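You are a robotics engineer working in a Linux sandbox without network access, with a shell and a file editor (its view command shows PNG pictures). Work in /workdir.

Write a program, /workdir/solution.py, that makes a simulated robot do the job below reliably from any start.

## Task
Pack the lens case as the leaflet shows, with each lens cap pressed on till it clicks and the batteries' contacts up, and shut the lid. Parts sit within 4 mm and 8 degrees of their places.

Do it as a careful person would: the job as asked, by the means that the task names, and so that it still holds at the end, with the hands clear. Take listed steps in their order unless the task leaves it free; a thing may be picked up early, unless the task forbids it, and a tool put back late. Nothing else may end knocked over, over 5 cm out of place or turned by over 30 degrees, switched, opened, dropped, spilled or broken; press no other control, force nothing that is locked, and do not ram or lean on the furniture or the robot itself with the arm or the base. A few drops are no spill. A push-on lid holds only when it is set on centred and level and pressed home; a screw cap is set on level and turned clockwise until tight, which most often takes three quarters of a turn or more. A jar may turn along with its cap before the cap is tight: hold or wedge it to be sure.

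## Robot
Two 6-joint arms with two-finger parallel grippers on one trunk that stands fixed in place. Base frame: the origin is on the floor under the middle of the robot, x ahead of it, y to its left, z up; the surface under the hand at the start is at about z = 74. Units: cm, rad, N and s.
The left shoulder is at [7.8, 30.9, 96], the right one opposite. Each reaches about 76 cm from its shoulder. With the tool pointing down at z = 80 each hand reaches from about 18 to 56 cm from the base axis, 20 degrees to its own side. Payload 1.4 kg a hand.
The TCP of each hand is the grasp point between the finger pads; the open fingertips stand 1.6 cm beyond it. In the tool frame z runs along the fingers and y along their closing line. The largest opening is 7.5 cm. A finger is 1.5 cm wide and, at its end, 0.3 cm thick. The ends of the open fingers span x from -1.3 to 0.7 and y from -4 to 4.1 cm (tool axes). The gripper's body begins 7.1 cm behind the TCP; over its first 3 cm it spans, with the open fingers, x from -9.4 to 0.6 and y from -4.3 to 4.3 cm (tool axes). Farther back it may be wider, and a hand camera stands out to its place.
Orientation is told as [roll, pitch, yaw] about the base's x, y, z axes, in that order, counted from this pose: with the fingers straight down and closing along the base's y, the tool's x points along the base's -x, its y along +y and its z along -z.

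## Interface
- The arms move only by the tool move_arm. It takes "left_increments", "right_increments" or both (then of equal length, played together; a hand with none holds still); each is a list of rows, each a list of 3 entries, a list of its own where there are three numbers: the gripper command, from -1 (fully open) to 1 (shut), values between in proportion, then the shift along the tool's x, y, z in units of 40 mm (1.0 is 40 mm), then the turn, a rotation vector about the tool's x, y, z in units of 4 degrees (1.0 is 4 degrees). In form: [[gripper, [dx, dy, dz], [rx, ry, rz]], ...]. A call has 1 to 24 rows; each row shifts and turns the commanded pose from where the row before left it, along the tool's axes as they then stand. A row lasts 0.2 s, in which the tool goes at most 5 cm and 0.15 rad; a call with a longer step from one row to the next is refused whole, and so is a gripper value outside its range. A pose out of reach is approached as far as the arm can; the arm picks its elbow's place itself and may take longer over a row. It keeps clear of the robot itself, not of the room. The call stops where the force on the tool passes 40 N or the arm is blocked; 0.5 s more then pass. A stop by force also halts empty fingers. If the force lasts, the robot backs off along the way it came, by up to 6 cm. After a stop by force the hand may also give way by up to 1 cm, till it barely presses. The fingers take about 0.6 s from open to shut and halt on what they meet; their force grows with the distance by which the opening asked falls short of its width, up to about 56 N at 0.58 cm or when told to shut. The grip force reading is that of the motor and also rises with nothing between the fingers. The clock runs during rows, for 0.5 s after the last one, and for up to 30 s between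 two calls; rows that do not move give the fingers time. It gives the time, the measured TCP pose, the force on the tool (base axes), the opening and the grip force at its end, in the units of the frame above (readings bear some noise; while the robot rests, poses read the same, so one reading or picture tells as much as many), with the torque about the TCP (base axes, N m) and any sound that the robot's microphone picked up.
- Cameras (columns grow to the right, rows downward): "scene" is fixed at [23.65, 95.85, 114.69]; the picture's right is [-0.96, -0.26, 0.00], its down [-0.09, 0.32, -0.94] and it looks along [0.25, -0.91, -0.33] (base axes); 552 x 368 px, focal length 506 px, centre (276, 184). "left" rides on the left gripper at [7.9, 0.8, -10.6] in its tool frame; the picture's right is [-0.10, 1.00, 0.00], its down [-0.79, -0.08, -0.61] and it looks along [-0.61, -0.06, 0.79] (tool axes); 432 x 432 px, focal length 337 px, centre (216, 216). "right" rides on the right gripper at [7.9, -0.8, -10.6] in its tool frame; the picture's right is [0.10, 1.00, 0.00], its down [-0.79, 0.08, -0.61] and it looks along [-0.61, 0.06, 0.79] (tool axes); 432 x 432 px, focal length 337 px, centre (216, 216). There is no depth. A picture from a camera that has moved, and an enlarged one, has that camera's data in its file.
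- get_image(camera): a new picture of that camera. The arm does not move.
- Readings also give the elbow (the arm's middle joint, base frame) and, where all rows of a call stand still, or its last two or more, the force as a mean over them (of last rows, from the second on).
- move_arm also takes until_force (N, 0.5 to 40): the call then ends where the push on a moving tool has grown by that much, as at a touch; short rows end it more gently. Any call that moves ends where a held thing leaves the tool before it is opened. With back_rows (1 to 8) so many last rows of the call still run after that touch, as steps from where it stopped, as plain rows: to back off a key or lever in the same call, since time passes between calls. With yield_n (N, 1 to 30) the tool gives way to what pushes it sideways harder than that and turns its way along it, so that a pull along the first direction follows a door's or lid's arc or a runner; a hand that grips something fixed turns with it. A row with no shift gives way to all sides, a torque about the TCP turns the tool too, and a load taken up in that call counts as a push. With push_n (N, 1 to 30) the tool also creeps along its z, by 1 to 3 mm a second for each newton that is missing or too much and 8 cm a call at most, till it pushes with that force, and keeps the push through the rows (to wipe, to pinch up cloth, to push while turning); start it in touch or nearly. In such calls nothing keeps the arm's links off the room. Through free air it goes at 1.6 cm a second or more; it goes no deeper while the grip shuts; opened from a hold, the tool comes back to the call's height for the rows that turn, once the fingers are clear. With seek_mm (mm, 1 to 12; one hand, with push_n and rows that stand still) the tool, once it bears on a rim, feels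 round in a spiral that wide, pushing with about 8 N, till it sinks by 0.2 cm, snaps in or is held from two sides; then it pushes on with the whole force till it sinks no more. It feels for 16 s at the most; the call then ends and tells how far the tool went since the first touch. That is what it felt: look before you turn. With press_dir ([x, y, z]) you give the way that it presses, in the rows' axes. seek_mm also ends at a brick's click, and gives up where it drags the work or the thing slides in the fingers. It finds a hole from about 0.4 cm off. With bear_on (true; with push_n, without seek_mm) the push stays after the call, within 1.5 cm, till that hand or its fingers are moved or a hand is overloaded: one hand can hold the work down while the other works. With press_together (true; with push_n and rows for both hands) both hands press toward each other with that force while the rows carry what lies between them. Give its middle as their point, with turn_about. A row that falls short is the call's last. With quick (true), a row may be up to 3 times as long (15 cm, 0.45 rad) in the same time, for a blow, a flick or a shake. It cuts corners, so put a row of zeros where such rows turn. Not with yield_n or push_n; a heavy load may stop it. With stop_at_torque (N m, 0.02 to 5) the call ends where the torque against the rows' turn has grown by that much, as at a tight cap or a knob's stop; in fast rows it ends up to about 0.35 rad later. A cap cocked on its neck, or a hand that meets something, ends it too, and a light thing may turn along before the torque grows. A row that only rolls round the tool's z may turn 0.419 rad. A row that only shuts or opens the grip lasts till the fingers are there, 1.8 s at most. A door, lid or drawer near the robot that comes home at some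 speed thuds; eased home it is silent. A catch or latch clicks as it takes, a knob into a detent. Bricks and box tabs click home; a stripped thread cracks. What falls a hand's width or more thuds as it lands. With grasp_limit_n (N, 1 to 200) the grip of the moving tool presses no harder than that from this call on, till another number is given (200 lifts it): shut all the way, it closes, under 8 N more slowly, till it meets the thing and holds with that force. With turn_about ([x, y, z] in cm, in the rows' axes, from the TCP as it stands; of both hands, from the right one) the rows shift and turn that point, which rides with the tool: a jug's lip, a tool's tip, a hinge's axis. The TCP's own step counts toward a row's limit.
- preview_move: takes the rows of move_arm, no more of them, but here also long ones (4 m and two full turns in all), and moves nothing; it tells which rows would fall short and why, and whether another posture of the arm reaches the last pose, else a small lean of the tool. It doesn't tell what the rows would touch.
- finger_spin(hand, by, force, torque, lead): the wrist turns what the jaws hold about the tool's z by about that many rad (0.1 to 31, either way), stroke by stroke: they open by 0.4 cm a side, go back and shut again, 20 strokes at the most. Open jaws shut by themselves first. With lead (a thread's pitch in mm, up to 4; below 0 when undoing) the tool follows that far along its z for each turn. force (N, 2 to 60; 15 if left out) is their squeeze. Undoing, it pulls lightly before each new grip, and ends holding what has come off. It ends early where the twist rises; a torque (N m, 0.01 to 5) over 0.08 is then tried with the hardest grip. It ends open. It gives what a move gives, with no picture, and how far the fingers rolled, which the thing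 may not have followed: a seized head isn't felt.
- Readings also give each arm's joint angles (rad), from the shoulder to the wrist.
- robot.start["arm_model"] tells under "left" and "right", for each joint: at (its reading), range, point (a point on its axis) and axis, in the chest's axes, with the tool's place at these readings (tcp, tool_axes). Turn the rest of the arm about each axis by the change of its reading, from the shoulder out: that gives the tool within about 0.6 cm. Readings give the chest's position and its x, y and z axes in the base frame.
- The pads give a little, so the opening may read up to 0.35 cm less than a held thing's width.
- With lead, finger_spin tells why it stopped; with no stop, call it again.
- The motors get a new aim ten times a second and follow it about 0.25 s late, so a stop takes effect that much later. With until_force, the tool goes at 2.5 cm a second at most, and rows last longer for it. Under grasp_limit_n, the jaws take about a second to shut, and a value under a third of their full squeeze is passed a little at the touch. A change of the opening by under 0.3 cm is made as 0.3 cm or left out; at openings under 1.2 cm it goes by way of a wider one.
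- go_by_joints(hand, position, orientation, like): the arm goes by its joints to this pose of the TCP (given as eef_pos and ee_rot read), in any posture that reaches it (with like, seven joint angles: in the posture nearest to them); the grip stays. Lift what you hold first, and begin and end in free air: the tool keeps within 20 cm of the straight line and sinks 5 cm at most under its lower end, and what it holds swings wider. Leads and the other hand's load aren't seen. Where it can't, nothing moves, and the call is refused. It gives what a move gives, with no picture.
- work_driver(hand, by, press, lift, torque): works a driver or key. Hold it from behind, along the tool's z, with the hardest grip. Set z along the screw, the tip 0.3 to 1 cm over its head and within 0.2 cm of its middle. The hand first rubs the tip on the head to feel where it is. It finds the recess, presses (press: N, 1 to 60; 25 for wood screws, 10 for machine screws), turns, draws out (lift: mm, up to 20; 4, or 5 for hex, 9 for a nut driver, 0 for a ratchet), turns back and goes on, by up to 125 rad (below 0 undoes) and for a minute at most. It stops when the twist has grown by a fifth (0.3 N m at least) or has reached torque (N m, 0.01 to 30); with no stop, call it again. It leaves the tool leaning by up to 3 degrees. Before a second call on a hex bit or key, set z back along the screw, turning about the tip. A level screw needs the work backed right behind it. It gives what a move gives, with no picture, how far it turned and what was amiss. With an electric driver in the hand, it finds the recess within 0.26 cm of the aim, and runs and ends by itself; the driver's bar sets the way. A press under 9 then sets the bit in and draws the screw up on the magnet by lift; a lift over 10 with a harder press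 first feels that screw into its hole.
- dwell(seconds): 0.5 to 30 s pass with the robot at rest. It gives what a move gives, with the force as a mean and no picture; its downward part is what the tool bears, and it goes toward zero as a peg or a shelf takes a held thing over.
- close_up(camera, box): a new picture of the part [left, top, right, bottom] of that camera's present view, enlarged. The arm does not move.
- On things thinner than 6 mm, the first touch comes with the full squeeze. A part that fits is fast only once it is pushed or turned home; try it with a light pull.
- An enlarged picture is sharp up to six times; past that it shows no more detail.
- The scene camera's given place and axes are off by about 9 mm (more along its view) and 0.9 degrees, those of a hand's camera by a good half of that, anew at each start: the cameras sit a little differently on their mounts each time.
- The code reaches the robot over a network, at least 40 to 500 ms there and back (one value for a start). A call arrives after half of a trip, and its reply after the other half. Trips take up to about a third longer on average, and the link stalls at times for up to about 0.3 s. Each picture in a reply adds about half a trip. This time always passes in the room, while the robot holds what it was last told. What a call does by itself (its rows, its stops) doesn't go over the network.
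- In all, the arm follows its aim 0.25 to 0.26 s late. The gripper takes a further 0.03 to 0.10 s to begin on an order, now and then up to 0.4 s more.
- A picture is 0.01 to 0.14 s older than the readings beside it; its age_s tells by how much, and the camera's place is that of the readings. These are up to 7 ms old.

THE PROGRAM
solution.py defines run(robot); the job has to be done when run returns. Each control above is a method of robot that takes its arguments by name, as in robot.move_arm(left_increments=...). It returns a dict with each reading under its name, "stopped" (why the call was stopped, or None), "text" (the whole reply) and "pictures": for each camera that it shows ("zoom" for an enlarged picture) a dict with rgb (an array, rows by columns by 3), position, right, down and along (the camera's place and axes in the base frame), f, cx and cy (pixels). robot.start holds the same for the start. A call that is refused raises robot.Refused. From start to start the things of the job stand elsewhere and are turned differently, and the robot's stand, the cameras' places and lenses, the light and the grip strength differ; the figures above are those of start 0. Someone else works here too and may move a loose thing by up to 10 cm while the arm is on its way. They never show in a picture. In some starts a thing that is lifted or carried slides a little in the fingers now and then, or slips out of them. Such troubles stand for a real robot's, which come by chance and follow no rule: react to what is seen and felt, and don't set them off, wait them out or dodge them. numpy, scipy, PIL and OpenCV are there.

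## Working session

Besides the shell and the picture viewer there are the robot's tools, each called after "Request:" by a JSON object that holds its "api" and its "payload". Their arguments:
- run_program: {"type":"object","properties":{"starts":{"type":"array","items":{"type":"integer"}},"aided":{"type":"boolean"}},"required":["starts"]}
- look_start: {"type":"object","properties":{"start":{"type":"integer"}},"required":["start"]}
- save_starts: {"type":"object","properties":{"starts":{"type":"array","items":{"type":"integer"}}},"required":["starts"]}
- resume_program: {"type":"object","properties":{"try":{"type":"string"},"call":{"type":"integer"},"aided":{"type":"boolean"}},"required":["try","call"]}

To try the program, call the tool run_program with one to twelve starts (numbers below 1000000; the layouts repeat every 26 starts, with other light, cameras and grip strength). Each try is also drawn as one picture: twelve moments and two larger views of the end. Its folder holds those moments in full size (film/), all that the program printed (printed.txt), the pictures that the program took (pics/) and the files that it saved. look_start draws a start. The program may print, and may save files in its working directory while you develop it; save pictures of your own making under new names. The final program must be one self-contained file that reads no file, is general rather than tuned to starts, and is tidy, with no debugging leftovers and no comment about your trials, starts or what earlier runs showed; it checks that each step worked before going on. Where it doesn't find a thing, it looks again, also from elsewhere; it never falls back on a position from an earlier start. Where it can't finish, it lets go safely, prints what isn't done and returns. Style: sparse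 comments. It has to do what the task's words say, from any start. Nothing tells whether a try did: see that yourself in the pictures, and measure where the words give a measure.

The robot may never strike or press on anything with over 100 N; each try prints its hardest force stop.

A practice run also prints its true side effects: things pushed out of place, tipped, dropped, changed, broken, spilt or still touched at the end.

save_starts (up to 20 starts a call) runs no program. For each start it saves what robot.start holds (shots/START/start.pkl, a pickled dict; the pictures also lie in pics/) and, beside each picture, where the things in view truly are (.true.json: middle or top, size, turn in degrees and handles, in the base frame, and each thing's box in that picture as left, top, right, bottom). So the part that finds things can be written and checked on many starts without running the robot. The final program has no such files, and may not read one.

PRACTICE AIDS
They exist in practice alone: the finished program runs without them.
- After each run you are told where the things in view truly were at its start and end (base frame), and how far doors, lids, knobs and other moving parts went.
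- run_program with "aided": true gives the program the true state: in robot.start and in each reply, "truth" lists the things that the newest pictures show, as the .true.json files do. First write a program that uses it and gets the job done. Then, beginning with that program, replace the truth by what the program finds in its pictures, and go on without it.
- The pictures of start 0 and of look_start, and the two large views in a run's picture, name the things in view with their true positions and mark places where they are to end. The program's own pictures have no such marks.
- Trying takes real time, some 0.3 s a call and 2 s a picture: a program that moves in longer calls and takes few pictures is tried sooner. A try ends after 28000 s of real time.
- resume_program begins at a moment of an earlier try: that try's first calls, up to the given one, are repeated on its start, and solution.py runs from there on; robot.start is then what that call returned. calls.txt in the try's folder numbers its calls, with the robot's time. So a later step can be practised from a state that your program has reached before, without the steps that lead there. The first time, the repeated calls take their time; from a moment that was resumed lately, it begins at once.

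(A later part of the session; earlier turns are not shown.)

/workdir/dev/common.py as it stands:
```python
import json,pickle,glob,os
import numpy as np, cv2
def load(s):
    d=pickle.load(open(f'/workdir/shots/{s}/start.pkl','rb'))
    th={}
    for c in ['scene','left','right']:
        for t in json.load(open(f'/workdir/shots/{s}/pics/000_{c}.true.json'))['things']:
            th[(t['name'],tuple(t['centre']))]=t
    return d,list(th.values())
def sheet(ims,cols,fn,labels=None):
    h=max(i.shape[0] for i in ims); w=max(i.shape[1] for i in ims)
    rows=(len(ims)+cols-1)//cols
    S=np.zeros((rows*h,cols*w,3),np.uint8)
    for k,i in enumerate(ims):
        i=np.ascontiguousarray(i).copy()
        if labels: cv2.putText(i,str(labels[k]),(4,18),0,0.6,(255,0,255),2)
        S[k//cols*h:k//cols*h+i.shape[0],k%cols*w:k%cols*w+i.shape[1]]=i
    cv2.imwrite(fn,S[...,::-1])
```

View /workdir/view/a.png

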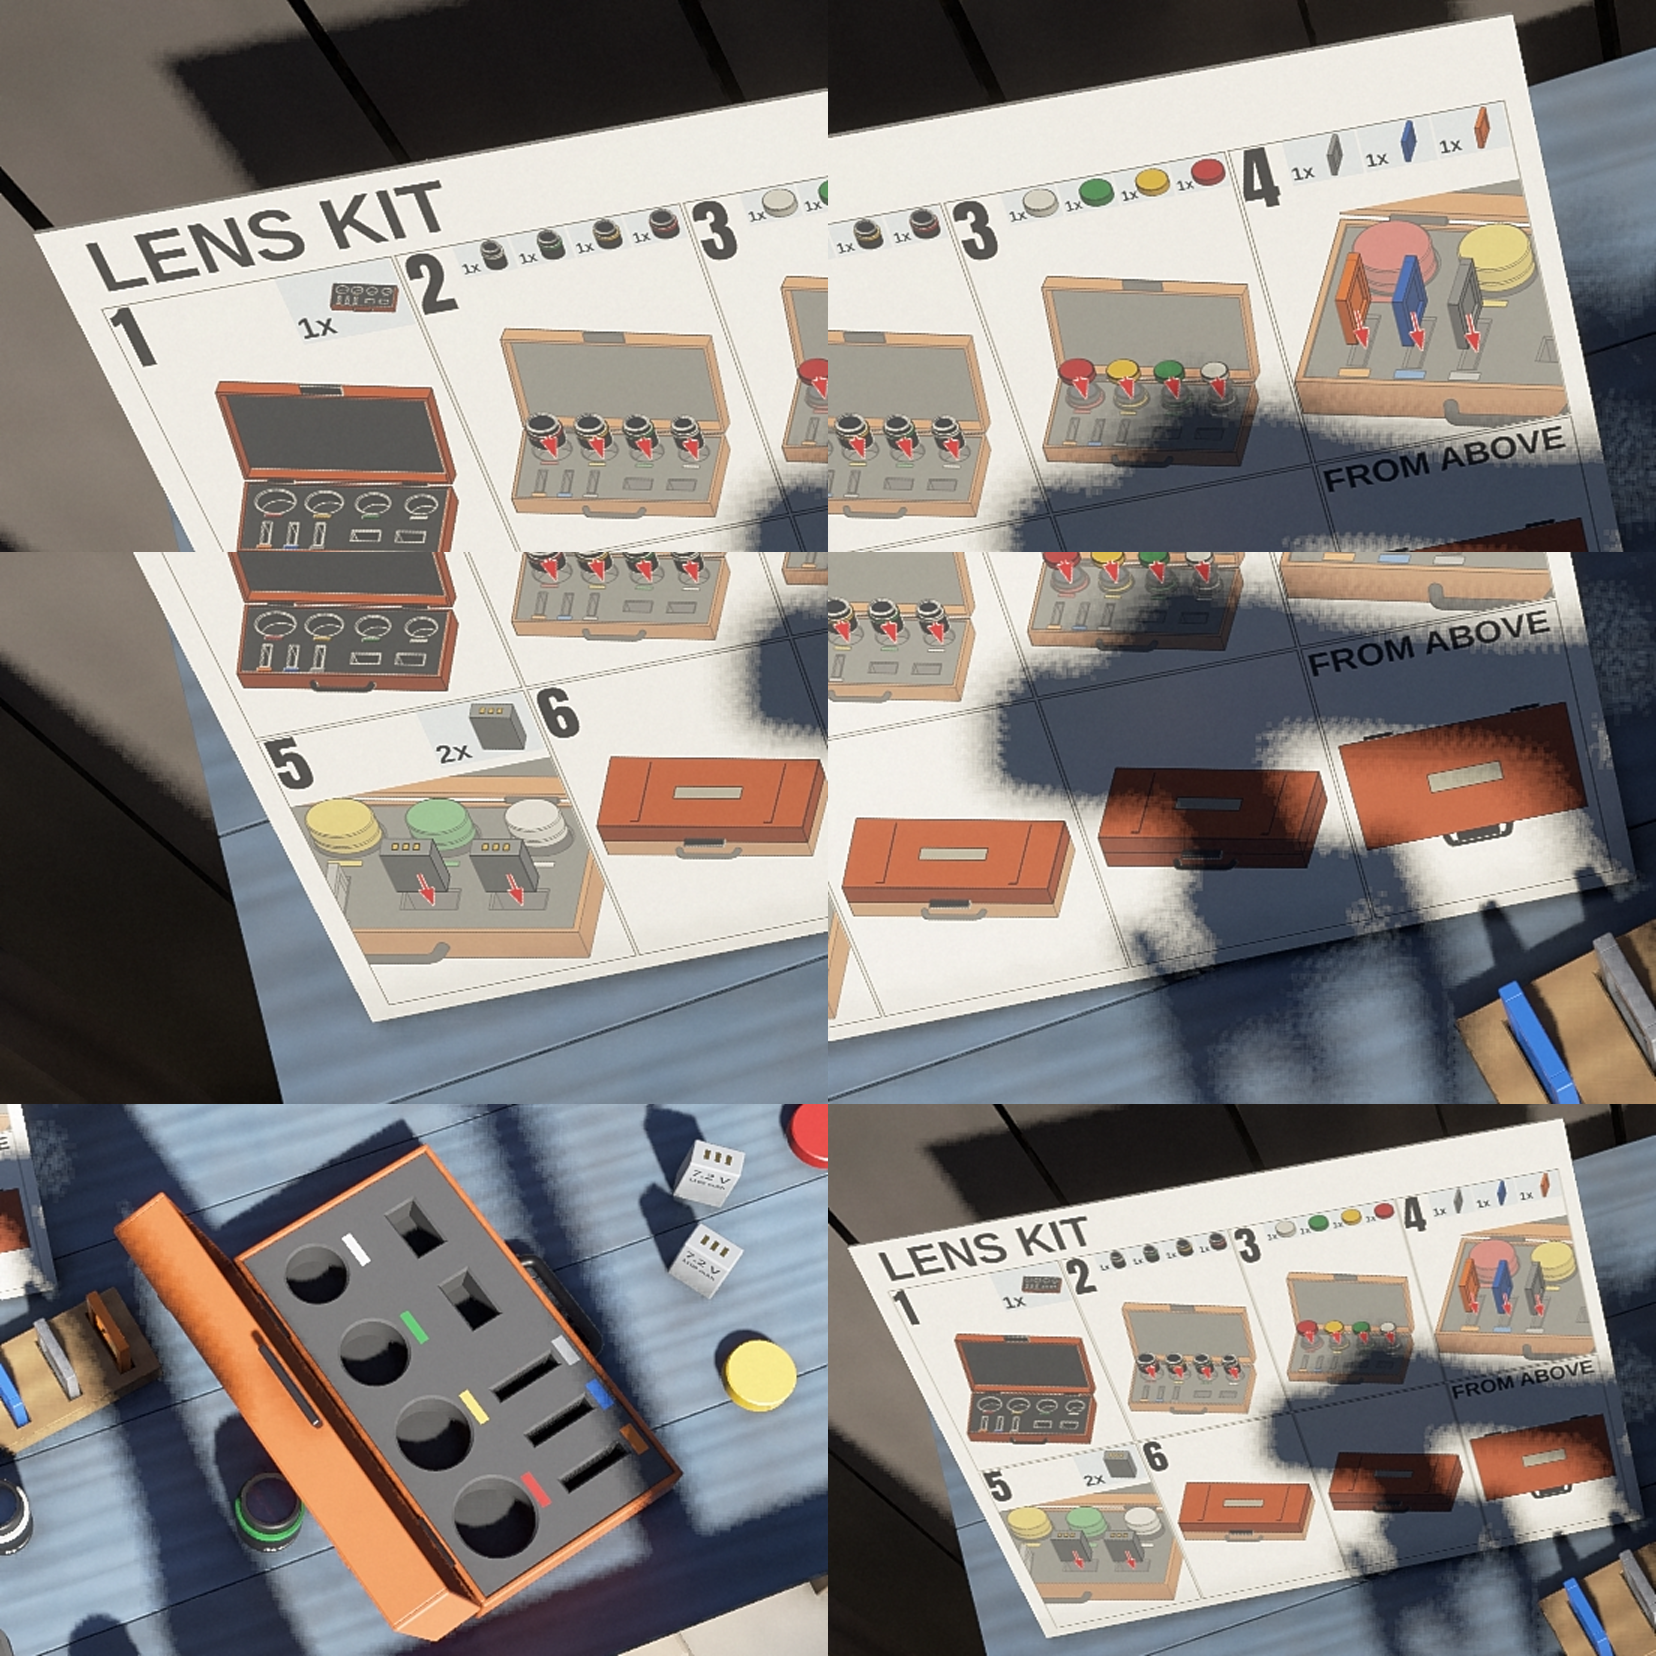

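View /workdir/runs/004_start17/film.png

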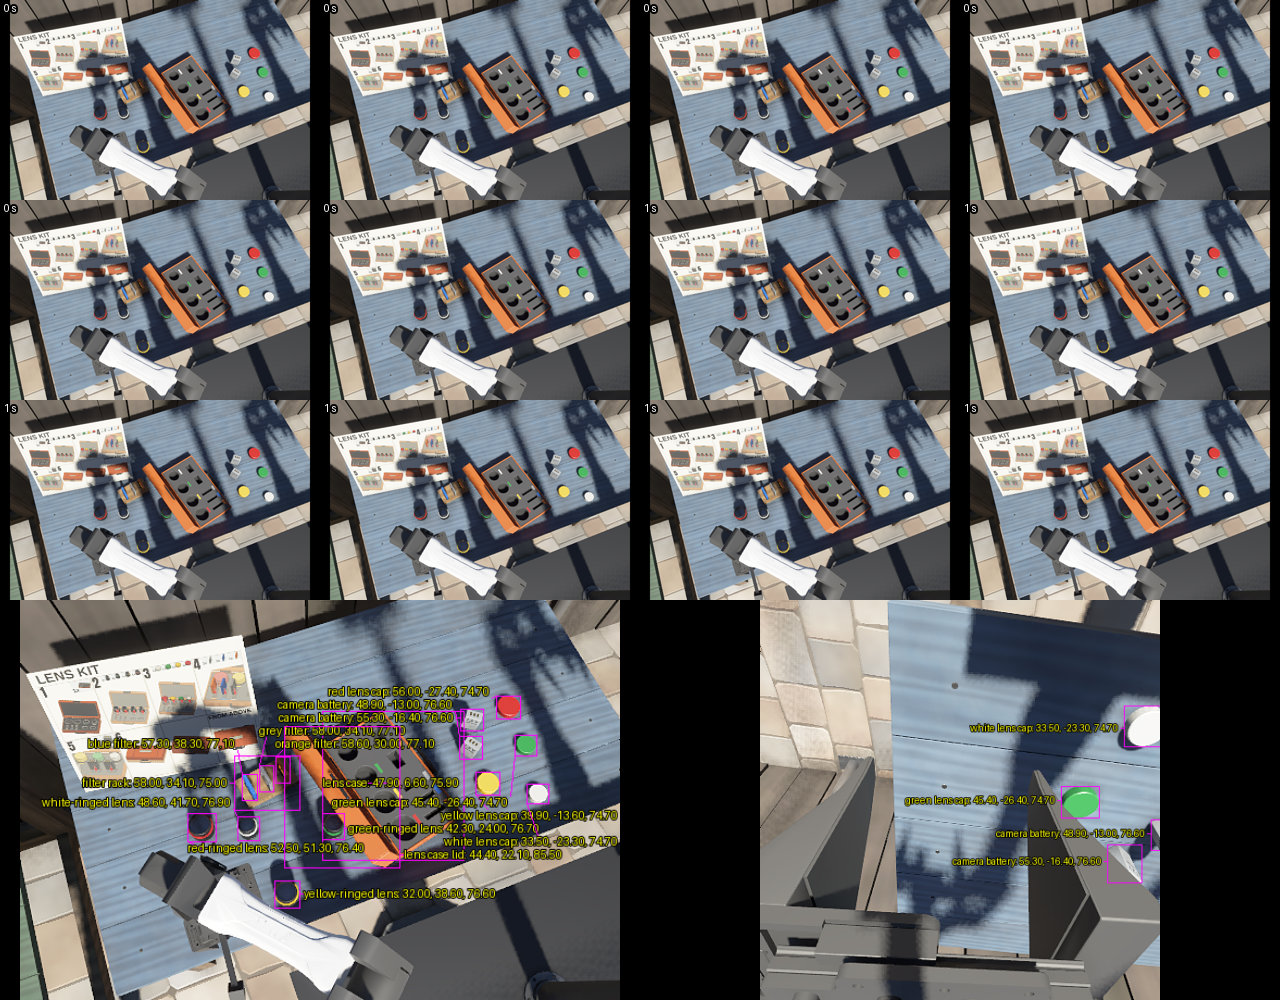

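```bash
cd /workdir; cat > solution.py <<'E'
import numpy as np, cv2, time, os, sys
def run(robot):
    def show(r,t0):
        print('--- real %.1f'%(time.time()-t0), list(r.get('pictures',{}).keys()), [k for k in r if k not in robot.start])
        print(r['text'])
    for rows in ([[-1,[0,0,-1],[0,0,0]]]*2, [[-1,[0,0,0],[0,0,0]]]*2, [[-1,[0,0,0],[0,0,0]]]*2,[[-1,[0,0.05,0],[0,0,0]]],[[-1,[0,0.05,0],[0,0,0]]],[[-1,[0,0.05,0],[0,0,0]]],[[1,[0,0,0],[0,0,0]]]*3,):
        t=time.time(); r=robot.move_arm(right_increments=rows); show(r,t)
    t=time.time(); r=robot.preview_move(right_increments=[[1,[-10,0,0],[0,0,0]]]); show(r,t)
    t=time.time(); r=robot.dwell(seconds=0.5); show(r,t)
    t=time.time(); r=robot.get_image(camera='right'); show(r,t)
    t=time.time(); r=robot.go_by_joints(hand='right',position=[30,-20,105],orientation=[0,0,0.5]); show(r,t)
    t=time.time(); r=robot.close_up(camera='right',box=[108,108,324,324]); show(r,t)
    t=time.time(); r=robot.close_up(camera='right',box=[0,0,432,432]); show(r,t)
    try:
        t=time.time(); r=robot.move_arm(right_increments=[[1,[0,0,0],[0,0,0]]],pictures=False); show(r,t)
    except Exception as e: print('ERR',e)
E
```

```text
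(no output)
```

Request:
{"api": "run_program", "payload": {"starts": [0]}}

```text
start 0: the program crashed; ended at 8 s after 11 calls; force stops 0; side effects: none; picture: runs/005_start0/film.png
truly, at the start (base frame, cm): lens case middle [34.4, -3.1, 75.9], turned -90.0 degrees; red-ringed lens middle [36.9, 20.3, 76.4], turned 43.0 degrees; yellow-ringed lens middle [46.4, 35.8, 76.6], turned 146.0 degrees; green-ringed lens middle [58.6, 9.1, 76.7], turned 87.0 degrees; white-ringed lens middle [35.4, 31.4, 76.9], turned 76.0 degrees; orange filter middle [53.9, 16.2, 77.1], turned -80.0 degrees; blue filter middle [52.5, 24.5, 77.1], turned -80.0 degrees; grey filter middle [53.2, 20.4, 77.1], turned -80.0 degrees; camera battery middle [30.3, -32.7, 76.6], turned 4.0 degrees; camera battery middle [36.5, -28.0, 76.6], turned -14.0 degrees; red lens cap middle [30.6, -43.9, 74.7], turned -62.0 degrees; green lens cap middle [45.1, -40.7, 74.7], turned -172.0 degrees; white lens cap middle [59.1, -17.1, 74.7], turned 5.0 degrees; lens case lid middle [50.3, -3.0, 85.5], turned to 108.0 degrees (shut 0.0, open 108.0); filter rack middle [53.2, 20.4, 75.0], turned -80.0 degrees
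truly, at the end (base frame, cm): lens case middle [34.4, -3.1, 75.9], turned -90.0 degrees; red-ringed lens middle [36.9, 20.3, 76.4], turned 43.0 degrees; yellow-ringed lens middle [46.4, 35.8, 76.6], turned 146.0 degrees; green-ringed lens middle [58.6, 9.1, 76.7], turned 87.0 degrees; white-ringed lens middle [35.4, 31.4, 76.9], turned 76.0 degrees; orange filter middle [53.9, 16.2, 77.1], turned -80.0 degrees; blue filter middle [52.5, 24.5, 77.1], turned -80.0 degrees; grey filter middle [53.2, 20.4, 77.1], turned -80.0 degrees; camera battery middle [30.3, -32.7, 76.6], turned 4.0 degrees; camera battery middle [36.5, -28.0, 76.6], turned -14.0 degrees; red lens cap middle [30.6, -43.9, 74.7], turned -62.0 degrees; green lens cap middle [45.1, -40.7, 74.7], turned -172.0 degrees; lens case lid middle [50.3, -3.0, 85.5], turned to 108.0 degrees (shut 0.0, open 108.0); filter rack middle [53.2, 20.4, 75.0], turned -80.0 degrees
truly, parts that move: lens case lid turns from 0 (shut) to 108 (open) degrees: 108 at the start, 108 to 108 on the way, 108 at the end
ft_ft_torque: [-0.02, -0.01, -0.01]
left_gripper_width: 7.5
left_finger_force: 0.1
left_joint angles: [-0.443, 0.096, 0.0, 1.642, 1.398, 1.578, -0.443]
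left_elbow: [10.09, 31.88, 122.3]
right_eef_pos: [32.93, -21.32, 102.9]
right_ee_rot: [0.01, -0.007, 0.002]
right_ft_force: [-0.1, 0.4, 0.2]
right_mean force: [0.61, -0.15, 0.26]
right_ft_torque: [-0.05, 0.0, 0.01]
right_gripper_width: 0.0
right_finger_force: 42.6
right_joint angles: [0.267, 0.215, 0.0, 1.391, 1.527, 1.564, 0.265]
right_elbow: [13.3, -28.0, 121.82]
right joints allow a turn about the tool's z of: [1.745, -2.443]
chest position: [-0.0, 0.0, 95.99]
chest axes: [[1.0, 0.0, 0.0], [0.0, 1.0, 0.0], [0.0, 0.0, 1.0]]
--- real 0.1 [] ['right hand would fall short']
right hand would fall short: row 1 (row 1: joint 4 at its end (1 is at the shoulder); short by 39.0 cm and 0.0 rad; no clear posture reaches the last pose from here)
--- real 0.4 [] ['left_mean force', 'right_mean force']
t: 8.1
left_eef_pos: [28.48, 42.89, 100.08]
left_ee_rot: [0.008, -0.002, 0.0]
left_ft_force: [-0.5, -0.2, 0.3]
left_mean force: [-0.08, -0.15, 0.07]
left_ft_torque: [-0.01, -0.01, -0.03]
left_gripper_width: 7.5
left_finger_force: 0.1
left_joint angles: [-0.443, 0.096, 0.0, 1.642, 1.398, 1.578, -0.443]
left_elbow: [10.09, 31.88, 122.3]
right_eef_pos: [32.93, -21.32, 102.9]
right_ee_rot: [0.01, -0.007, 0.002]
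right_ft_force: [1.2, -0.5, -0.1]
right_mean force: [0.15, -0.45, -0.2]
right_ft_torque: [0.01, 0.02, 0.03]
right_gripper_width: 0.0
right_finger_force: 42.5
right_joint angles: [0.267, 0.215, 0.0, 1.391, 1.527, 1.564, 0.265]
right_elbow: [13.3, -28.0, 121.82]
chest position: [-0.0, 0.0, 95.99]
chest axes: [[1.0, 0.0, 0.0], [0.0, 1.0, 0.0], [0.0, 0.0, 1.0]]
--- real 0.4 ['right'] ['taken']
taken
Traceback (most recent call last):
  File "solution.py", line 11, in run
    t=time.time(); r=robot.go_by_joints(hand='right',position=[30,-20,105],orientation=[0,0,0.5]); show(r,t)
                     ~~~~~~~~~~~~~~~~~~^^^^^^^^^^^^^^^^^^^^^^^^^^^^^^^^^^^^^^^^^^^^^^^^^^^^^^^^^^
Refused: it found no way there; nothing moved
```

```bash
cd /workdir; d=$(ls -d runs/* | tail -1); grep -v '^left\|^chest' $d/printed.txt; ls $d/pics
```

```text
--- real 0.5 [] ['right hand out of reach, approached as far as the arm can', "right joints allow a turn about the tool's z of"]
t: 1.0
right_eef_pos: [32.81, -21.88, 103.06]
right_ee_rot: [0.009, -0.009, -0.002]
right_ft_force: [-3.4, -1.2, -2.2]
right_ft_torque: [0.01, -0.03, 0.03]
right_gripper_width: 7.5
right_finger_force: 0.1
right_joint angles: [0.251, 0.202, 0.0, 1.398, 1.531, 1.564, 0.251]
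right_elbow: [13.09, -28.21, 121.91]
right hand out of reach, approached as far as the arm can: row 2 (row 2: joint 4 at its end (1 is at the shoulder); short by 1.7 cm and 0.0 rad)
right joints allow a turn about the tool's z of: [1.745, -2.443]
--- real 0.4 [] ['left_mean force', 'right_mean force', "right joints allow a turn about the tool's z of"]
t: 2.0
right_eef_pos: [32.84, -21.87, 103.06]
right_ee_rot: [0.011, -0.009, -0.002]
right_ft_force: [-2.8, -0.6, -1.2]
right_mean force: [-2.31, -0.26, -0.97]
right_ft_torque: [0.01, -0.02, -0.01]
right_gripper_width: 7.5
right_finger_force: 0.1
right_joint angles: [0.251, 0.202, 0.0, 1.398, 1.529, 1.564, 0.251]
right_elbow: [13.09, -28.21, 121.91]
right joints allow a turn about the tool's z of: [1.745, -2.443]
--- real 0.4 [] ['left_mean force', 'right_mean force', "right joints allow a turn about the tool's z of"]
t: 3.0
right_eef_pos: [32.84, -21.87, 103.06]
right_ee_rot: [0.011, -0.009, -0.002]
right_ft_force: [-2.3, -0.4, -1.7]
right_mean force: [-2.1, -0.73, -1.41]
right_ft_torque: [0.02, 0.01, -0.01]
right_gripper_width: 7.5
right_finger_force: 0.2
right_joint angles: [0.251, 0.202, 0.0, 1.398, 1.529, 1.564, 0.251]
right_elbow: [13.09, -28.21, 121.91]
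right joints allow a turn about the tool's z of: [1.745, -2.443]
--- real 0.3 [] ["right joints allow a turn about the tool's z of"]
t: 3.8
right_eef_pos: [32.87, -21.73, 102.95]
right_ee_rot: [0.009, -0.007, 0.0]
right_ft_force: [-0.9, -0.5, -1.1]
right_ft_torque: [0.03, -0.02, 0.02]
right_gripper_width: 7.5
right_finger_force: 0.1
right_joint angles: [0.255, 0.208, 0.0, 1.396, 1.529, 1.564, 0.255]
right_elbow: [13.2, -28.1, 121.8]
right joints allow a turn about the tool's z of: [1.745, -2.443]
--- real 0.3 [] ["right joints allow a turn about the tool's z of"]
t: 4.6
right_eef_pos: [32.9, -21.5, 102.99]
right_ee_rot: [0.01, -0.007, 0.002]
right_ft_force: [-1.2, -0.8, -1.0]
right_ft_torque: [0.0, -0.01, 0.06]
right_gripper_width: 7.5
right_finger_force: 0.0
right_joint angles: [0.262, 0.211, 0.0, 1.391, 1.531, 1.564, 0.26]
right_elbow: [13.29, -28.09, 121.8]
right joints allow a turn about the tool's z of: [1.745, -2.443]
--- real 0.3 [] ["right joints allow a turn about the tool's z of"]
t: 5.4
right_eef_pos: [33.01, -21.32, 103.02]
right_ee_rot: [0.01, -0.009, 0.002]
right_ft_force: [2.6, -1.1, 0.9]
right_ft_torque: [-0.03, 0.05, 0.08]
right_gripper_width: 7.5
right_finger_force: 0.1
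right_joint angles: [0.267, 0.215, 0.0, 1.384, 1.531, 1.564, 0.265]
right_elbow: [13.4, -27.99, 121.81]
right joints allow a turn about the tool's z of: [1.745, -2.443]
--- real 0.8 [] ['left_mean force', 'right_mean force', "right joints allow a turn about the tool's z of"]
t: 7.0
right_eef_pos: [32.93, -21.32, 102.9]
right_ee_rot: [0.01, -0.007, 0.002]
right_ft_force: [-0.1, 0.4, 0.2]
right_mean force: [0.61, -0.15, 0.26]
right_ft_torque: [-0.05, 0.0, 0.01]
right_gripper_width: 0.0
right_finger_force: 42.6
right_joint angles: [0.267, 0.215, 0.0, 1.391, 1.527, 1.564, 0.265]
right_elbow: [13.3, -28.0, 121.82]
right joints allow a turn about the tool's z of: [1.745, -2.443]
--- real 0.1 [] ['right hand would fall short']
right hand would fall short: row 1 (row 1: joint 4 at its end (1 is at the shoulder); short by 39.0 cm and 0.0 rad; no clear posture reaches the last pose from here)
--- real 0.4 [] ['left_mean force', 'right_mean force']
t: 8.1
right_eef_pos: [32.93, -21.32, 102.9]
right_ee_rot: [0.01, -0.007, 0.002]
right_ft_force: [1.2, -0.5, -0.1]
right_mean force: [0.15, -0.45, -0.2]
right_ft_torque: [0.01, 0.02, 0.03]
right_gripper_width: 0.0
right_finger_force: 42.5
right_joint angles: [0.267, 0.215, 0.0, 1.391, 1.527, 1.564, 0.265]
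right_elbow: [13.3, -28.0, 121.82]
--- real 0.4 ['right'] ['taken']
taken
Traceback (most recent call last):
  File "solution.py", line 11, in run
    t=time.time(); r=robot.go_by_joints(hand='right',position=[30,-20,105],orientation=[0,0,0.5]); show(r,t)
                     ~~~~~~~~~~~~~~~~~~^^^^^^^^^^^^^^^^^^^^^^^^^^^^^^^^^^^^^^^^^^^^^^^^^^^^^^^^^^
Refused: it found no way there; nothing moved
000_left.json
000_left.png
000_right.json
000_right.png
000_scene.json
000_scene.png
011_right.json
011_right.png
```

```bash
cd /workdir; cat > dev/kin.py <<'E'
import numpy as np
from scipy.spatial.transform import Rotation as Rot
DOWN=np.diag([-1.,1.,-1.])
def rv(v): return Rot.from_rotvec(v).as_matrix()
def logR(R): return Rot.from_matrix(R).as_rotvec()
def Rz(a): return rv([0,0,a])
def rpy2R(r): return Rot.from_euler('xyz',r).as_matrix()@DOWN
def R2rpy(R): return Rot.from_matrix(R@DOWN).as_euler('xyz')
BASE={'left':np.array([6.,30.,96.]),'right':np.array([6.,-30.,96.])}
L1,L2,L3,L4,OFF,BEND=26.4,25.23,7.41,16.64,4.4,0.240
LO=np.array([-2.5,-1.53,0.035,-1.535,-1.53,-2.059]); HI=np.array([2.5,2.05,3.05,1.535,1.53,2.059])
def fk(hand,q):
    # q: heading, shoulder, elbow, pitch, side, roll
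    H=Rz(q[0]); Ry=lambda a: rv([0,a,0])
    S=BASE[hand]+H@[2,0,0]
    E=S+H@Ry(q[1])@[0,0,L1]
    W=E+H@Ry(q[1]+q[2]-BEND)@[0,0,L2]
    R4=H@Ry(q[1]+q[2]+q[3])
    J=W+R4@[0,0,L3]
    R=R4@rv([q[4],0,0])@Rz(q[5])
    return J+R@[OFF,0,L4],R,(S,E,W,J)
def ik(hand,p,R):
    J=p-R@[OFF,0,L4]-BASE[hand]
    h=np.arctan2(J[1],J[0]); M=Rz(-h)@R
    side=-np.arcsin(np.clip(M[1,2],-1,1)); pitch=np.arctan2(M[0,2],M[2,2])%(2*np.pi)
    roll=np.arctan2(M[1,0],M[1,1])
    r=np.hypot(J[0],J[1])-2-L3*np.sin(pitch); z=J[2]-L3*np.cos(pitch)
    c=(r*r+z*z-L1*L1-L2*L2)/(2*L1*L2)
    if abs(c)>1: return None
    e=np.arccos(c); s=np.arctan2(r,z)-np.arctan2(L2*np.sin(e),L1+L2*np.cos(e))
    return np.array([h,s,e+BEND,pitch-s-e-BEND,side,roll])
def reading_q(hand,a):
    a=np.array(a)
    if hand=='left': return np.array([-a[0],a[1],a[3],a[4],a[5]-np.pi/2,-a[6]])
    return np.array([a[0],a[1],a[3],a[4],-(a[5]-np.pi/2),a[6]])
def ok(q,m=0.05): return q is not None and np.all(q>LO+m) and np.all(q<HI-m) and q[2]>BEND+0.25
def orient(yaw,tilt=0,az=0):
    # tool z leans by tilt toward azimuth az
    return rv(tilt*np.array([np.sin(az),-np.cos(az),0]))@Rz(yaw)@DOWN
if __name__=='__main__':
    import sys; sys.path.insert(0,'dev')
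    from common import *
    for s in range(6):
        d,_=load(s)
        for h in('left','right'):
            q=reading_q(h,d[h+'_joint angles']); p,R,_=fk(h,q)
            q2=ik(h,np.array(d[h+'_eef_pos']),rpy2R(d[h+'_ee_rot']))
            print(h,np.round(p-d[h+'_eef_pos'],2),np.round(logR(R.T@rpy2R(d[h+'_ee_rot'])),4),np.round(q2-q,3))
E
python3 dev/kin.py
cat > dev/mot.py <<'E'
import numpy as np, pickle, time
from kin import *
class Bot:
    def __init__(s,robot):
        s.r=robot; s.last=robot.start; s.g={'left':-1.,'right':-1.}; s.log=[]
    def pose(s,h): return np.array(s.last[h+'_eef_pos']),rpy2R(s.last[h+'_ee_rot'])
    def call(s,name,**k):
        r=getattr(s.r,name)(**k)
        if 't' in r: s.last=r
        return r
    def path(s,h,poses,step=2.5,turn=0.12,hold=1,**k):
        p,R=s.pose(h); rows=[]
        for P,Q in poses:
            P=np.array(P,float); w=logR(R.T@Q)
            n=max(1,int(np.ceil(max(np.linalg.norm(P-p)/step,np.linalg.norm(w)/turn))))
            for i in range(n):
                rows.append([s.g[h],list((R@rv(w*i/n)).T@(P-p)/n/4),list(np.degrees(w)/n/4)])
            p,R=P,Q
        rows+=[[s.g[h],[0,0,0],[0,0,0]]]*hold
        for i in range(0,len(rows),24):
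            r=s.call('move_arm',**{h+'_increments':rows[i:i+24]},**k)
            if r['stopped']: print('STOP',r['stopped']); break
        return r
    def go(s,h,p,R,**k): return s.path(h,[(p,R)],**k)
    def goj(s,h,p,R,**k):
        q0=ik(h,*s.pose(h)); q1=ik(h,np.array(p,float),R)
        n=max(1,int(np.abs(q1-q0).max()/0.1)+1)
        return s.path(h,[fk(h,q0+(q1-q0)*(i+1)/n)[:2] for i in range(n)],step=4,turn=0.145,**k)
    def grip(s,h,g,n=3,**k):
        s.g[h]=g; return s.call('move_arm',**{h+'_increments':[[g,[0,0,0],[0,0,0]]]*n},**k)
    def shot(s,h,box=None,tag=''):
        r=s.r.get_image(camera=h) if box is None else s.r.close_up(camera=h,box=box)
        p=r['pictures'][h if box is None else 'zoom']
        s.log.append(dict(cam=h,tag=tag,pic=p,read={k:v for k,v in s.last.items() if k not in('pictures','text','arm_model')},truth=r.get('truth')))
        return p
    def save(s,fn='log.pkl'): pickle.dump(s.log,open(fn,'wb'))
E
cat > solution.py <<'E'
import sys; sys.path.insert(0,'/workdir/dev')
from mot import *
def run(robot):
    b=Bot(robot); rng=np.random.default_rng(0)
    case=[t for t in robot.start['truth'] if t['name']=='lens case'][0]
    c=np.array(case['centre']); c[2]=77.8
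    for h,sg in(('right',-1),('left',1)):
        o='left' if h=='right' else 'right'
        b.goj(o,[25,-sg*45,100],orient(0))
        n=0
        while n<30:
            yaw=rng.uniform(-1.6,1.6)-sg*0.7; R=orient(yaw,rng.uniform(0,0.5),rng.uniform(-3.14,3.14))
            tgt=c+[rng.uniform(-5,3),rng.uniform(-8,8),0]
            cam=np.array([7.9,0,-10.6]); d=R@np.array([-0.61+0.79*0.3,0,0.79+0.61*0.3]); d/=np.linalg.norm(d)
            p=tgt-d*rng.uniform(20,34)-R@cam
            q=ik(h,p,R)
            if not ok(q) or p[2]<87: continue
            if max((p+R@v)[0] for v in [[-10,5,-8],[-10,-5,-8],[10,0,-11],[0,0,0]])>c[0]+10: continue
            b.goj(h,p,R); b.go(h,p,R); n+=1
            print(h,np.round(b.pose(h)[0]-p,2),np.round(np.degrees(logR(R.T@b.pose(h)[1])),2), np.round(reading_q(h,b.last[h+'_joint angles'])-ik(h,*b.pose(h)),3))
            b.shot(h)
        b.goj(h,[25,sg*45,100],orient(0))
    b.save()
E
```

```text
left [ 0.08 -0.17 -0.05] [-0.0121  0.0061  0.002 ] [-0.002  0.    -0.001  0.001 -0.014  0.   ]
right [ 0.07 -0.2  -0.02] [-0.0142  0.0031  0.    ] [-0.001 -0.001  0.001 -0.    -0.015 -0.001]
left [ 0.06 -0.19 -0.06] [-0.0138  0.0066  0.002 ] [-0.002  0.001 -0.002  0.001 -0.015 -0.   ]
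right [ 0.04 -0.23 -0.03] [-0.0144  0.0028  0.002 ] [-0.001 -0.    -0.001  0.    -0.015  0.001]
left [ 0.25 -0.45 -0.09] [-0.028   0.0151  0.0001] [-0.    -0.    -0.001  0.001 -0.032 -0.   ]
right [ 0.12 -0.2  -0.05] [-0.0126  0.006   0.    ] [-0.    -0.001  0.     0.    -0.014 -0.   ]
left [ 0.21 -0.37 -0.09] [-0.0237  0.0154  0.0001] [-0.001  0.001 -0.002  0.002 -0.028 -0.001]
right [ 0.11 -0.13 -0.05] [-0.0087  0.004   0.    ] [ 0.    -0.002  0.001  0.002 -0.01   0.   ]
left [-0.09 -0.17  0.01] [-0.0104 -0.0053  0.    ] [-0.     0.001 -0.001  0.002 -0.012 -0.   ]
right [ 0.05 -0.11 -0.04] [-0.0075  0.0011  0.    ] [ 0.    -0.002  0.002 -0.002 -0.007  0.   ]
left [ 0.18  0.22 -0.07] [0.0127 0.0109 0.001 ] [-0.     0.    -0.001 -0.     0.017  0.001]
right [ 0.08 -0.13 -0.03] [-0.01    0.0035  0.002 ] [-0.001 -0.001  0.     0.002 -0.01   0.001]
```

Request:
{"api": "run_program", "payload": {"starts": [22], "aided": true}}

```text
start 22: the program ran to its end; ended at 308 s after 186 calls; force stops 0; side effects: none; picture: runs/006_start22/film.png
truly, at the start (base frame, cm): lens case middle [38.1, 0.0, 75.9], turned -90.0 degrees; red-ringed lens middle [30.7, 25.0, 76.4], turned -84.0 degrees; yellow-ringed lens middle [50.8, 41.0, 76.6], turned 71.0 degrees; green-ringed lens middle [35.1, 42.7, 76.7], turned -130.0 degrees; white-ringed lens middle [30.1, 34.7, 76.9], turned -120.0 degrees; orange filter middle [47.4, 24.5, 77.1], turned -111.0 degrees; blue filter middle [50.4, 32.4, 77.1], turned -111.0 degrees; grey filter middle [48.9, 28.5, 77.1], turned -111.0 degrees; camera battery middle [58.7, -30.3, 76.6], turned 54.0 degrees; camera battery middle [46.2, -25.8, 76.6], turned -128.0 degrees; red lens cap middle [27.2, -23.6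, 74.7], turned -163.0 degrees; yellow lens cap middle [53.9, -21.9, 74.7], turned 44.0 degrees; green lens cap middle [35.4, -23.4, 74.7], turned 60.0 degrees; lens case lid middle [54.0, -0.1, 85.5], turned to 108.0 degrees (shut 0.0, open 108.0); filter rack middle [48.9, 28.5, 75.0], turned -111.0 degrees
truly, at the end (base frame, cm): lens case middle [38.1, 0.0, 75.9], turned -90.0 degrees; orange filter middle [47.4, 24.5, 77.1], turned -111.0 degrees; grey filter middle [48.9, 28.5, 77.1], turned -111.0 degrees; camera battery middle [58.7, -30.3, 76.6], turned 54.0 degrees; camera battery middle [46.2, -25.8, 76.6], turned -128.0 degrees; red lens cap middle [27.2, -23.6, 74.7], turned -163.0 degrees; yellow lens cap middle [53.9, -21.9, 74.7], turned 44.0 degrees; green lens cap middle [35.4, -23.4, 74.7], turned 60.0 degrees; filter rack middle [48.9, 28.5, 75.0], turned -111.0 degrees
truly, parts that move: lens case lid turns from 0 (shut) to 108 (open) degrees: 108 at the start, 108 to 108 on the way, 108 at the end
0.     0.002 -0.004  0.005  0.   ]
left [-0.16  0.14 -0.1 ] [ 0.23  0.48 -0.16] [ 0.001 -0.     0.003 -0.003  0.099  0.001]
left [ 0.03 -0.03  0.2 ] [ 0.39 -0.2  -0.06] [ 0.     0.002  0.     0.001  0.207 -0.001]
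left [ 0.    0.01 -0.14] [0.01 0.33 0.19] [ 0.     0.     0.002 -0.003  0.726  0.   ]
left [ 0.07  0.06 -0.  ] [-0.4   0.06  0.01] [-0.    -0.001  0.002 -0.003  0.238  0.002]
left [ 0.06 -0.04  0.01] [ 0.12 -0.19  0.12] [-0.001  0.     0.001 -0.001 -0.408 -0.   ]
left [-0.11 -0.1  -0.03] [-0.35  0.2  -0.1 ] [-0.001  0.002 -0.     0.001 -0.028 -0.   ]
left [ 0.01 -0.04  0.08] [-0.05 -0.41 -0.13] [ 0.001  0.001  0.001 -0.001  0.439  0.   ]
left [ 0.01 -0.05 -0.04] [0.04 0.08 0.16] [ 0.    -0.001  0.002 -0.003  0.425 -0.002]
left [-0.06 -0.07  0.28] [ 0.43  0.02 -0.37] [-0.    -0.002  0.002 -0.002  0.145  0.001]
left [ 0.02 -0.02 -0.21] [-0.05  0.03  0.1 ] [ 0.001 -0.    -0.     0.     0.267  0.001]
left [-0.04 -0.08 -0.14] [-0.1  -0.15  0.12] [-0.001 -0.     0.002 -0.001  0.044 -0.   ]
left [ 0.   -0.    0.03] [ 0.04 -0.16  0.14] [ 0.001  0.     0.001  0.001 -0.157 -0.001]
left [-0.04  0.02 -0.06] [-0.24  0.09  0.14] [ 0.001  0.001  0.001 -0.001 -0.028 -0.002]
left [ 0.03  0.07 -0.11] [-0.18  0.01 -0.  ] [ 0.001  0.001 -0.    -0.001 -0.348  0.001]
left [ 0.04  0.01 -0.02] [ 0.14 -0.17  0.25] [ 0.001  0.001 -0.002  0.001  0.063  0.001]
left [0.03 0.1  0.04] [-0.08  0.08 -0.18] [-0.001  0.001  0.001 -0.001  0.112  0.   ]
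left [ 0.02 -0.03 -0.01] [0.07 0.13 0.02] [ 0.001  0.001  0.    -0.002  0.249 -0.   ]
left [ 0.11 -0.05  0.04] [-0.28  0.24  0.12] [-0.     0.002 -0.001  0.    -0.379 -0.   ]
left [-0.07  0.02 -0.07] [-0.14  0.16 -0.06] [ 0.    -0.001  0.001 -0.002  0.088  0.002]
left [ 0.02 -0.02  0.06] [-0.06 -0.44  0.21] [ 0.     0.002 -0.001  0.001 -0.575 -0.001]
left [ 0.07  0.07 -0.04] [ 0.02 -0.11 -0.34] [-0.001  0.001  0.     0.001 -0.591 -0.001]
left [-0.07 -0.05 -0.  ] [-0.1  0.   0.2] [-0.     0.001 -0.    -0.    -0.101  0.   ]
left [0.01 0.01 0.03] [-0.1   0.11  0.2 ] [ 0.    -0.001  0.003 -0.003  0.209 -0.   ]
left [-0.1  -0.08  0.05] [-0.06  0.26  0.56] [ 0.     0.    -0.001 -0.    -0.     0.   ]
left [0.01 0.08 0.06] [ 0.08 -0.04 -0.15] [-0.001  0.001  0.001 -0.003  0.053 -0.   ]
left [ 0.13 -0.05  0.07] [ 0.33 -0.13 -0.22] [-0.001  0.     0.001 -0.002 -0.005  0.   ]
left [-0.03  0.03  0.04] [0.08 0.16 0.33] [ 0.     0.001  0.001 -0.     0.365  0.002]
left [0.04 0.   0.02] [-0.05  0.22 -0.04] [-0.     0.002 -0.002  0.001 -0.266  0.001]
```

```bash
cd /workdir; d=$(ls -d runs/* | tail -1); cat $d/printed.txt | head -70; python3 - <<E
import sys; sys.path.insert(0,'dev')
from common import *
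L=pickle.load(open('$d/log.pkl','rb'))
sheet([l['pic']['rgb'] for l in L[:6]+L[30:36]],4,'view/a.png',list(range(6))+list(range(30,36)))
E
```

```text
right [ 0.11  0.03 -0.18] [0.14 0.08 0.04] [-0.     0.    -0.002 -0.001  0.01  -0.   ]
right [-0.03 -0.02 -0.11] [-0.23  0.15  0.1 ] [-0.001  0.001 -0.001 -0.    -0.329  0.   ]
right [ 0.01 -0.01  0.16] [-0.2  -0.37  0.05] [ 0.     0.001  0.001  0.    -0.879  0.001]
right [-0.01 -0.11  0.01] [ 0.08  0.02 -0.05] [-0.     0.001 -0.    -0.     0.377  0.002]
right [0.08 0.04 0.05] [-0.11  0.09  0.18] [-0.     0.002 -0.001 -0.002  0.603  0.   ]
right [ 0.08  0.08 -0.02] [0.15 0.21 0.06] [ 0.     0.001  0.001  0.    -0.234 -0.001]
right [0.18 0.09 0.33] [ 0.21 -0.03 -0.12] [ 0.001  0.     0.002 -0.001  0.125  0.   ]
right [ 0.09 -0.03  0.15] [-0.05 -0.37  0.3 ] [ 0.001 -0.     0.001 -0.001  0.973  0.001]
right [ 0.1  -0.01  0.06] [-0.17  0.29 -0.22] [ 0.001 -0.001  0.003 -0.004 -0.495 -0.   ]
right [-0.07 -0.02 -0.03] [-0.12 -0.03 -0.11] [-0.    -0.001  0.002 -0.002  0.231  0.001]
right [ 0.03  0.02 -0.01] [ 0.07 -0.34  0.28] [-0.002  0.001 -0.002  0.001 -0.346 -0.001]
right [-0.01  0.05  0.03] [-0.14 -0.    0.14] [-0.001 -0.001  0.002 -0.001  0.063  0.001]
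right [-0.14  0.11 -0.04] [-0.03  0.1  -0.16] [ 0.001  0.002 -0.002  0.001  0.179 -0.001]
right [ 0.21  0.05 -0.09] [ 0.07 -0.21 -0.2 ] [ 0.001  0.001 -0.    -0.     0.732  0.   ]
right [ 0.01 -0.01 -0.35] [0.   0.43 0.33] [ 0.001  0.001 -0.001  0.001 -0.095  0.001]
right [-0.02 -0.04  0.02] [ 0.27  0.06 -0.06] [-0.001  0.     0.001 -0.001 -0.188  0.001]
right [-0.14  0.06  0.09] [ 0.31 -0.04 -0.24] [ 0.    -0.     0.002 -0.002 -0.139 -0.001]
right [ 0.07 -0.06 -0.03] [ 0.01 -0.19  0.09] [-0.     0.     0.001 -0.002 -0.07  -0.   ]
right [ 0.   -0.05  0.06] [0.09 0.07 0.28] [-0.002 -0.    -0.001 -0.     0.149  0.001]
right [-0.09 -0.1  -0.14] [-0.08  0.16  0.25] [ 0.002  0.001 -0.    -0.001  0.327 -0.001]
right [ 0.05 -0.06 -0.09] [ 0.08 -0.08 -0.13] [-0.     0.    -0.001 -0.001  0.303  0.001]
right [0.09 0.01 0.3 ] [ 0.28 -0.13  0.29] [ 0.     0.    -0.001  0.001 -0.085  0.001]
right [-0.   -0.16  0.02] [0.1  0.12 0.32] [-0.001  0.002 -0.001  0.001  0.185 -0.001]
right [ 0.16  0.06 -0.01] [ 0.04 -0.19  0.02] [ 0.001 -0.     0.     0.001  0.419 -0.002]
right [-0.19 -0.12 -0.  ] [-0.18 -0.22 -0.02] [-0.     0.002 -0.003  0.     0.29   0.   ]
right [-0.14 -0.08 -0.25] [ 0.05  0.18 -0.29] [ 0.001 -0.     0.001  0.    -0.708 -0.   ]
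right [ 0.05  0.1  -0.  ] [ 0.17  0.1  -0.12] [-0.002  0.     0.    -0.002  0.312 -0.001]
right [-0.05 -0.   -0.14] [0.18 0.38 0.19] [-0.     0.001  0.     0.001 -0.396 -0.001]
right [ 0.05  0.01 -0.09] [ 0.06  0.2  -0.2 ] [ 0.     0.001  0.    -0.     0.019 -0.001]
right [-0.07  0.07  0.  ] [-0.16 -0.08 -0.07] [ 0.001  0.002 -0.002  0.001 -0.082 -0.   ]
left [ 0.06 -0.04 -0.29] [ 0.03 -0.01  0.23] [-0.001  0.001 -0.    -0.     0.688 -0.001]
left [-0.06  0.04 -0.02] [ 0.5   0.29 -0.08] [-0.001  0.     0.002 -0.004  0.005  0.   ]
left [-0.16  0.14 -0.1 ] [ 0.23  0.48 -0.16] [ 0.001 -0.     0.003 -0.003  0.099  0.001]
left [ 0.03 -0.03  0.2 ] [ 0.39 -0.2  -0.06] [ 0.     0.002  0.     0.001  0.207 -0.001]
left [ 0.    0.01 -0.14] [0.01 0.33 0.19] [ 0.     0.     0.002 -0.003  0.726  0.   ]
left [ 0.07  0.06 -0.  ] [-0.4   0.06  0.01] [-0.    -0.001  0.002 -0.003  0.238  0.002]
left [ 0.06 -0.04  0.01] [ 0.12 -0.19  0.12] [-0.001  0.     0.001 -0.001 -0.408 -0.   ]
left [-0.11 -0.1  -0.03] [-0.35  0.2  -0.1 ] [-0.001  0.002 -0.     0.001 -0.028 -0.   ]
left [ 0.01 -0.04  0.08] [-0.05 -0.41 -0.13] [ 0.001  0.001  0.001 -0.001  0.439  0.   ]
left [ 0.01 -0.05 -0.04] [0.04 0.08 0.16] [ 0.    -0.001  0.002 -0.003  0.425 -0.002]
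left [-0.06 -0.07  0.28] [ 0.43  0.02 -0.37] [-0.    -0.002  0.002 -0.002  0.145  0.001]
left [ 0.02 -0.02 -0.21] [-0.05  0.03  0.1 ] [ 0.001 -0.    -0.     0.     0.267  0.001]
left [-0.04 -0.08 -0.14] [-0.1  -0.15  0.12] [-0.001 -0.     0.002 -0.001  0.044 -0.   ]
left [ 0.   -0.    0.03] [ 0.04 -0.16  0.14] [ 0.001  0.     0.001  0.001 -0.157 -0.001]
left [-0.04  0.02 -0.06] [-0.24  0.09  0.14] [ 0.001  0.001  0.001 -0.001 -0.028 -0.002]
left [ 0.03  0.07 -0.11] [-0.18  0.01 -0.  ] [ 0.001  0.001 -0.    -0.001 -0.348  0.001]
left [ 0.04  0.01 -0.02] [ 0.14 -0.17  0.25] [ 0.001  0.001 -0.002  0.001  0.063  0.001]
left [0.03 0.1  0.04] [-0.08  0.08 -0.18] [-0.001  0.001  0.001 -0.001  0.112  0.   ]
left [ 0.02 -0.03 -0.01] [0.07 0.13 0.02] [ 0.001  0.001  0.    -0.002  0.249 -0.   ]
left [ 0.11 -0.05  0.04] [-0.28  0.24  0.12] [-0.     0.002 -0.001  0.    -0.379 -0.   ]
left [-0.07  0.02 -0.07] [-0.14  0.16 -0.06] [ 0.    -0.001  0.001 -0.002  0.088  0.002]
left [ 0.02 -0.02  0.06] [-0.06 -0.44  0.21] [ 0.     0.002 -0.001  0.001 -0.575 -0.001]
left [ 0.07  0.07 -0.04] [ 0.02 -0.11 -0.34] [-0.001  0.001  0.     0.001 -0.591 -0.001]
left [-0.07 -0.05 -0.  ] [-0.1  0.   0.2] [-0.     0.001 -0.    -0.    -0.101  0.   ]
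left [0.01 0.01 0.03] [-0.1   0.11  0.2 ] [ 0.    -0.001  0.003 -0.003  0.209 -0.   ]
left [-0.1  -0.08  0.05] [-0.06  0.26  0.56] [ 0.     0.    -0.001 -0.    -0.     0.   ]
left [0.01 0.08 0.06] [ 0.08 -0.04 -0.15] [-0.001  0.001  0.001 -0.003  0.053 -0.   ]
left [ 0.13 -0.05  0.07] [ 0.33 -0.13 -0.22] [-0.001  0.     0.001 -0.002 -0.005  0.   ]
left [-0.03  0.03  0.04] [0.08 0.16 0.33] [ 0.     0.001  0.001 -0.     0.365  0.002]
left [0.04 0.   0.02] [-0.05  0.22 -0.04] [-0.     0.002 -0.002  0.001 -0.266  0.001]
```

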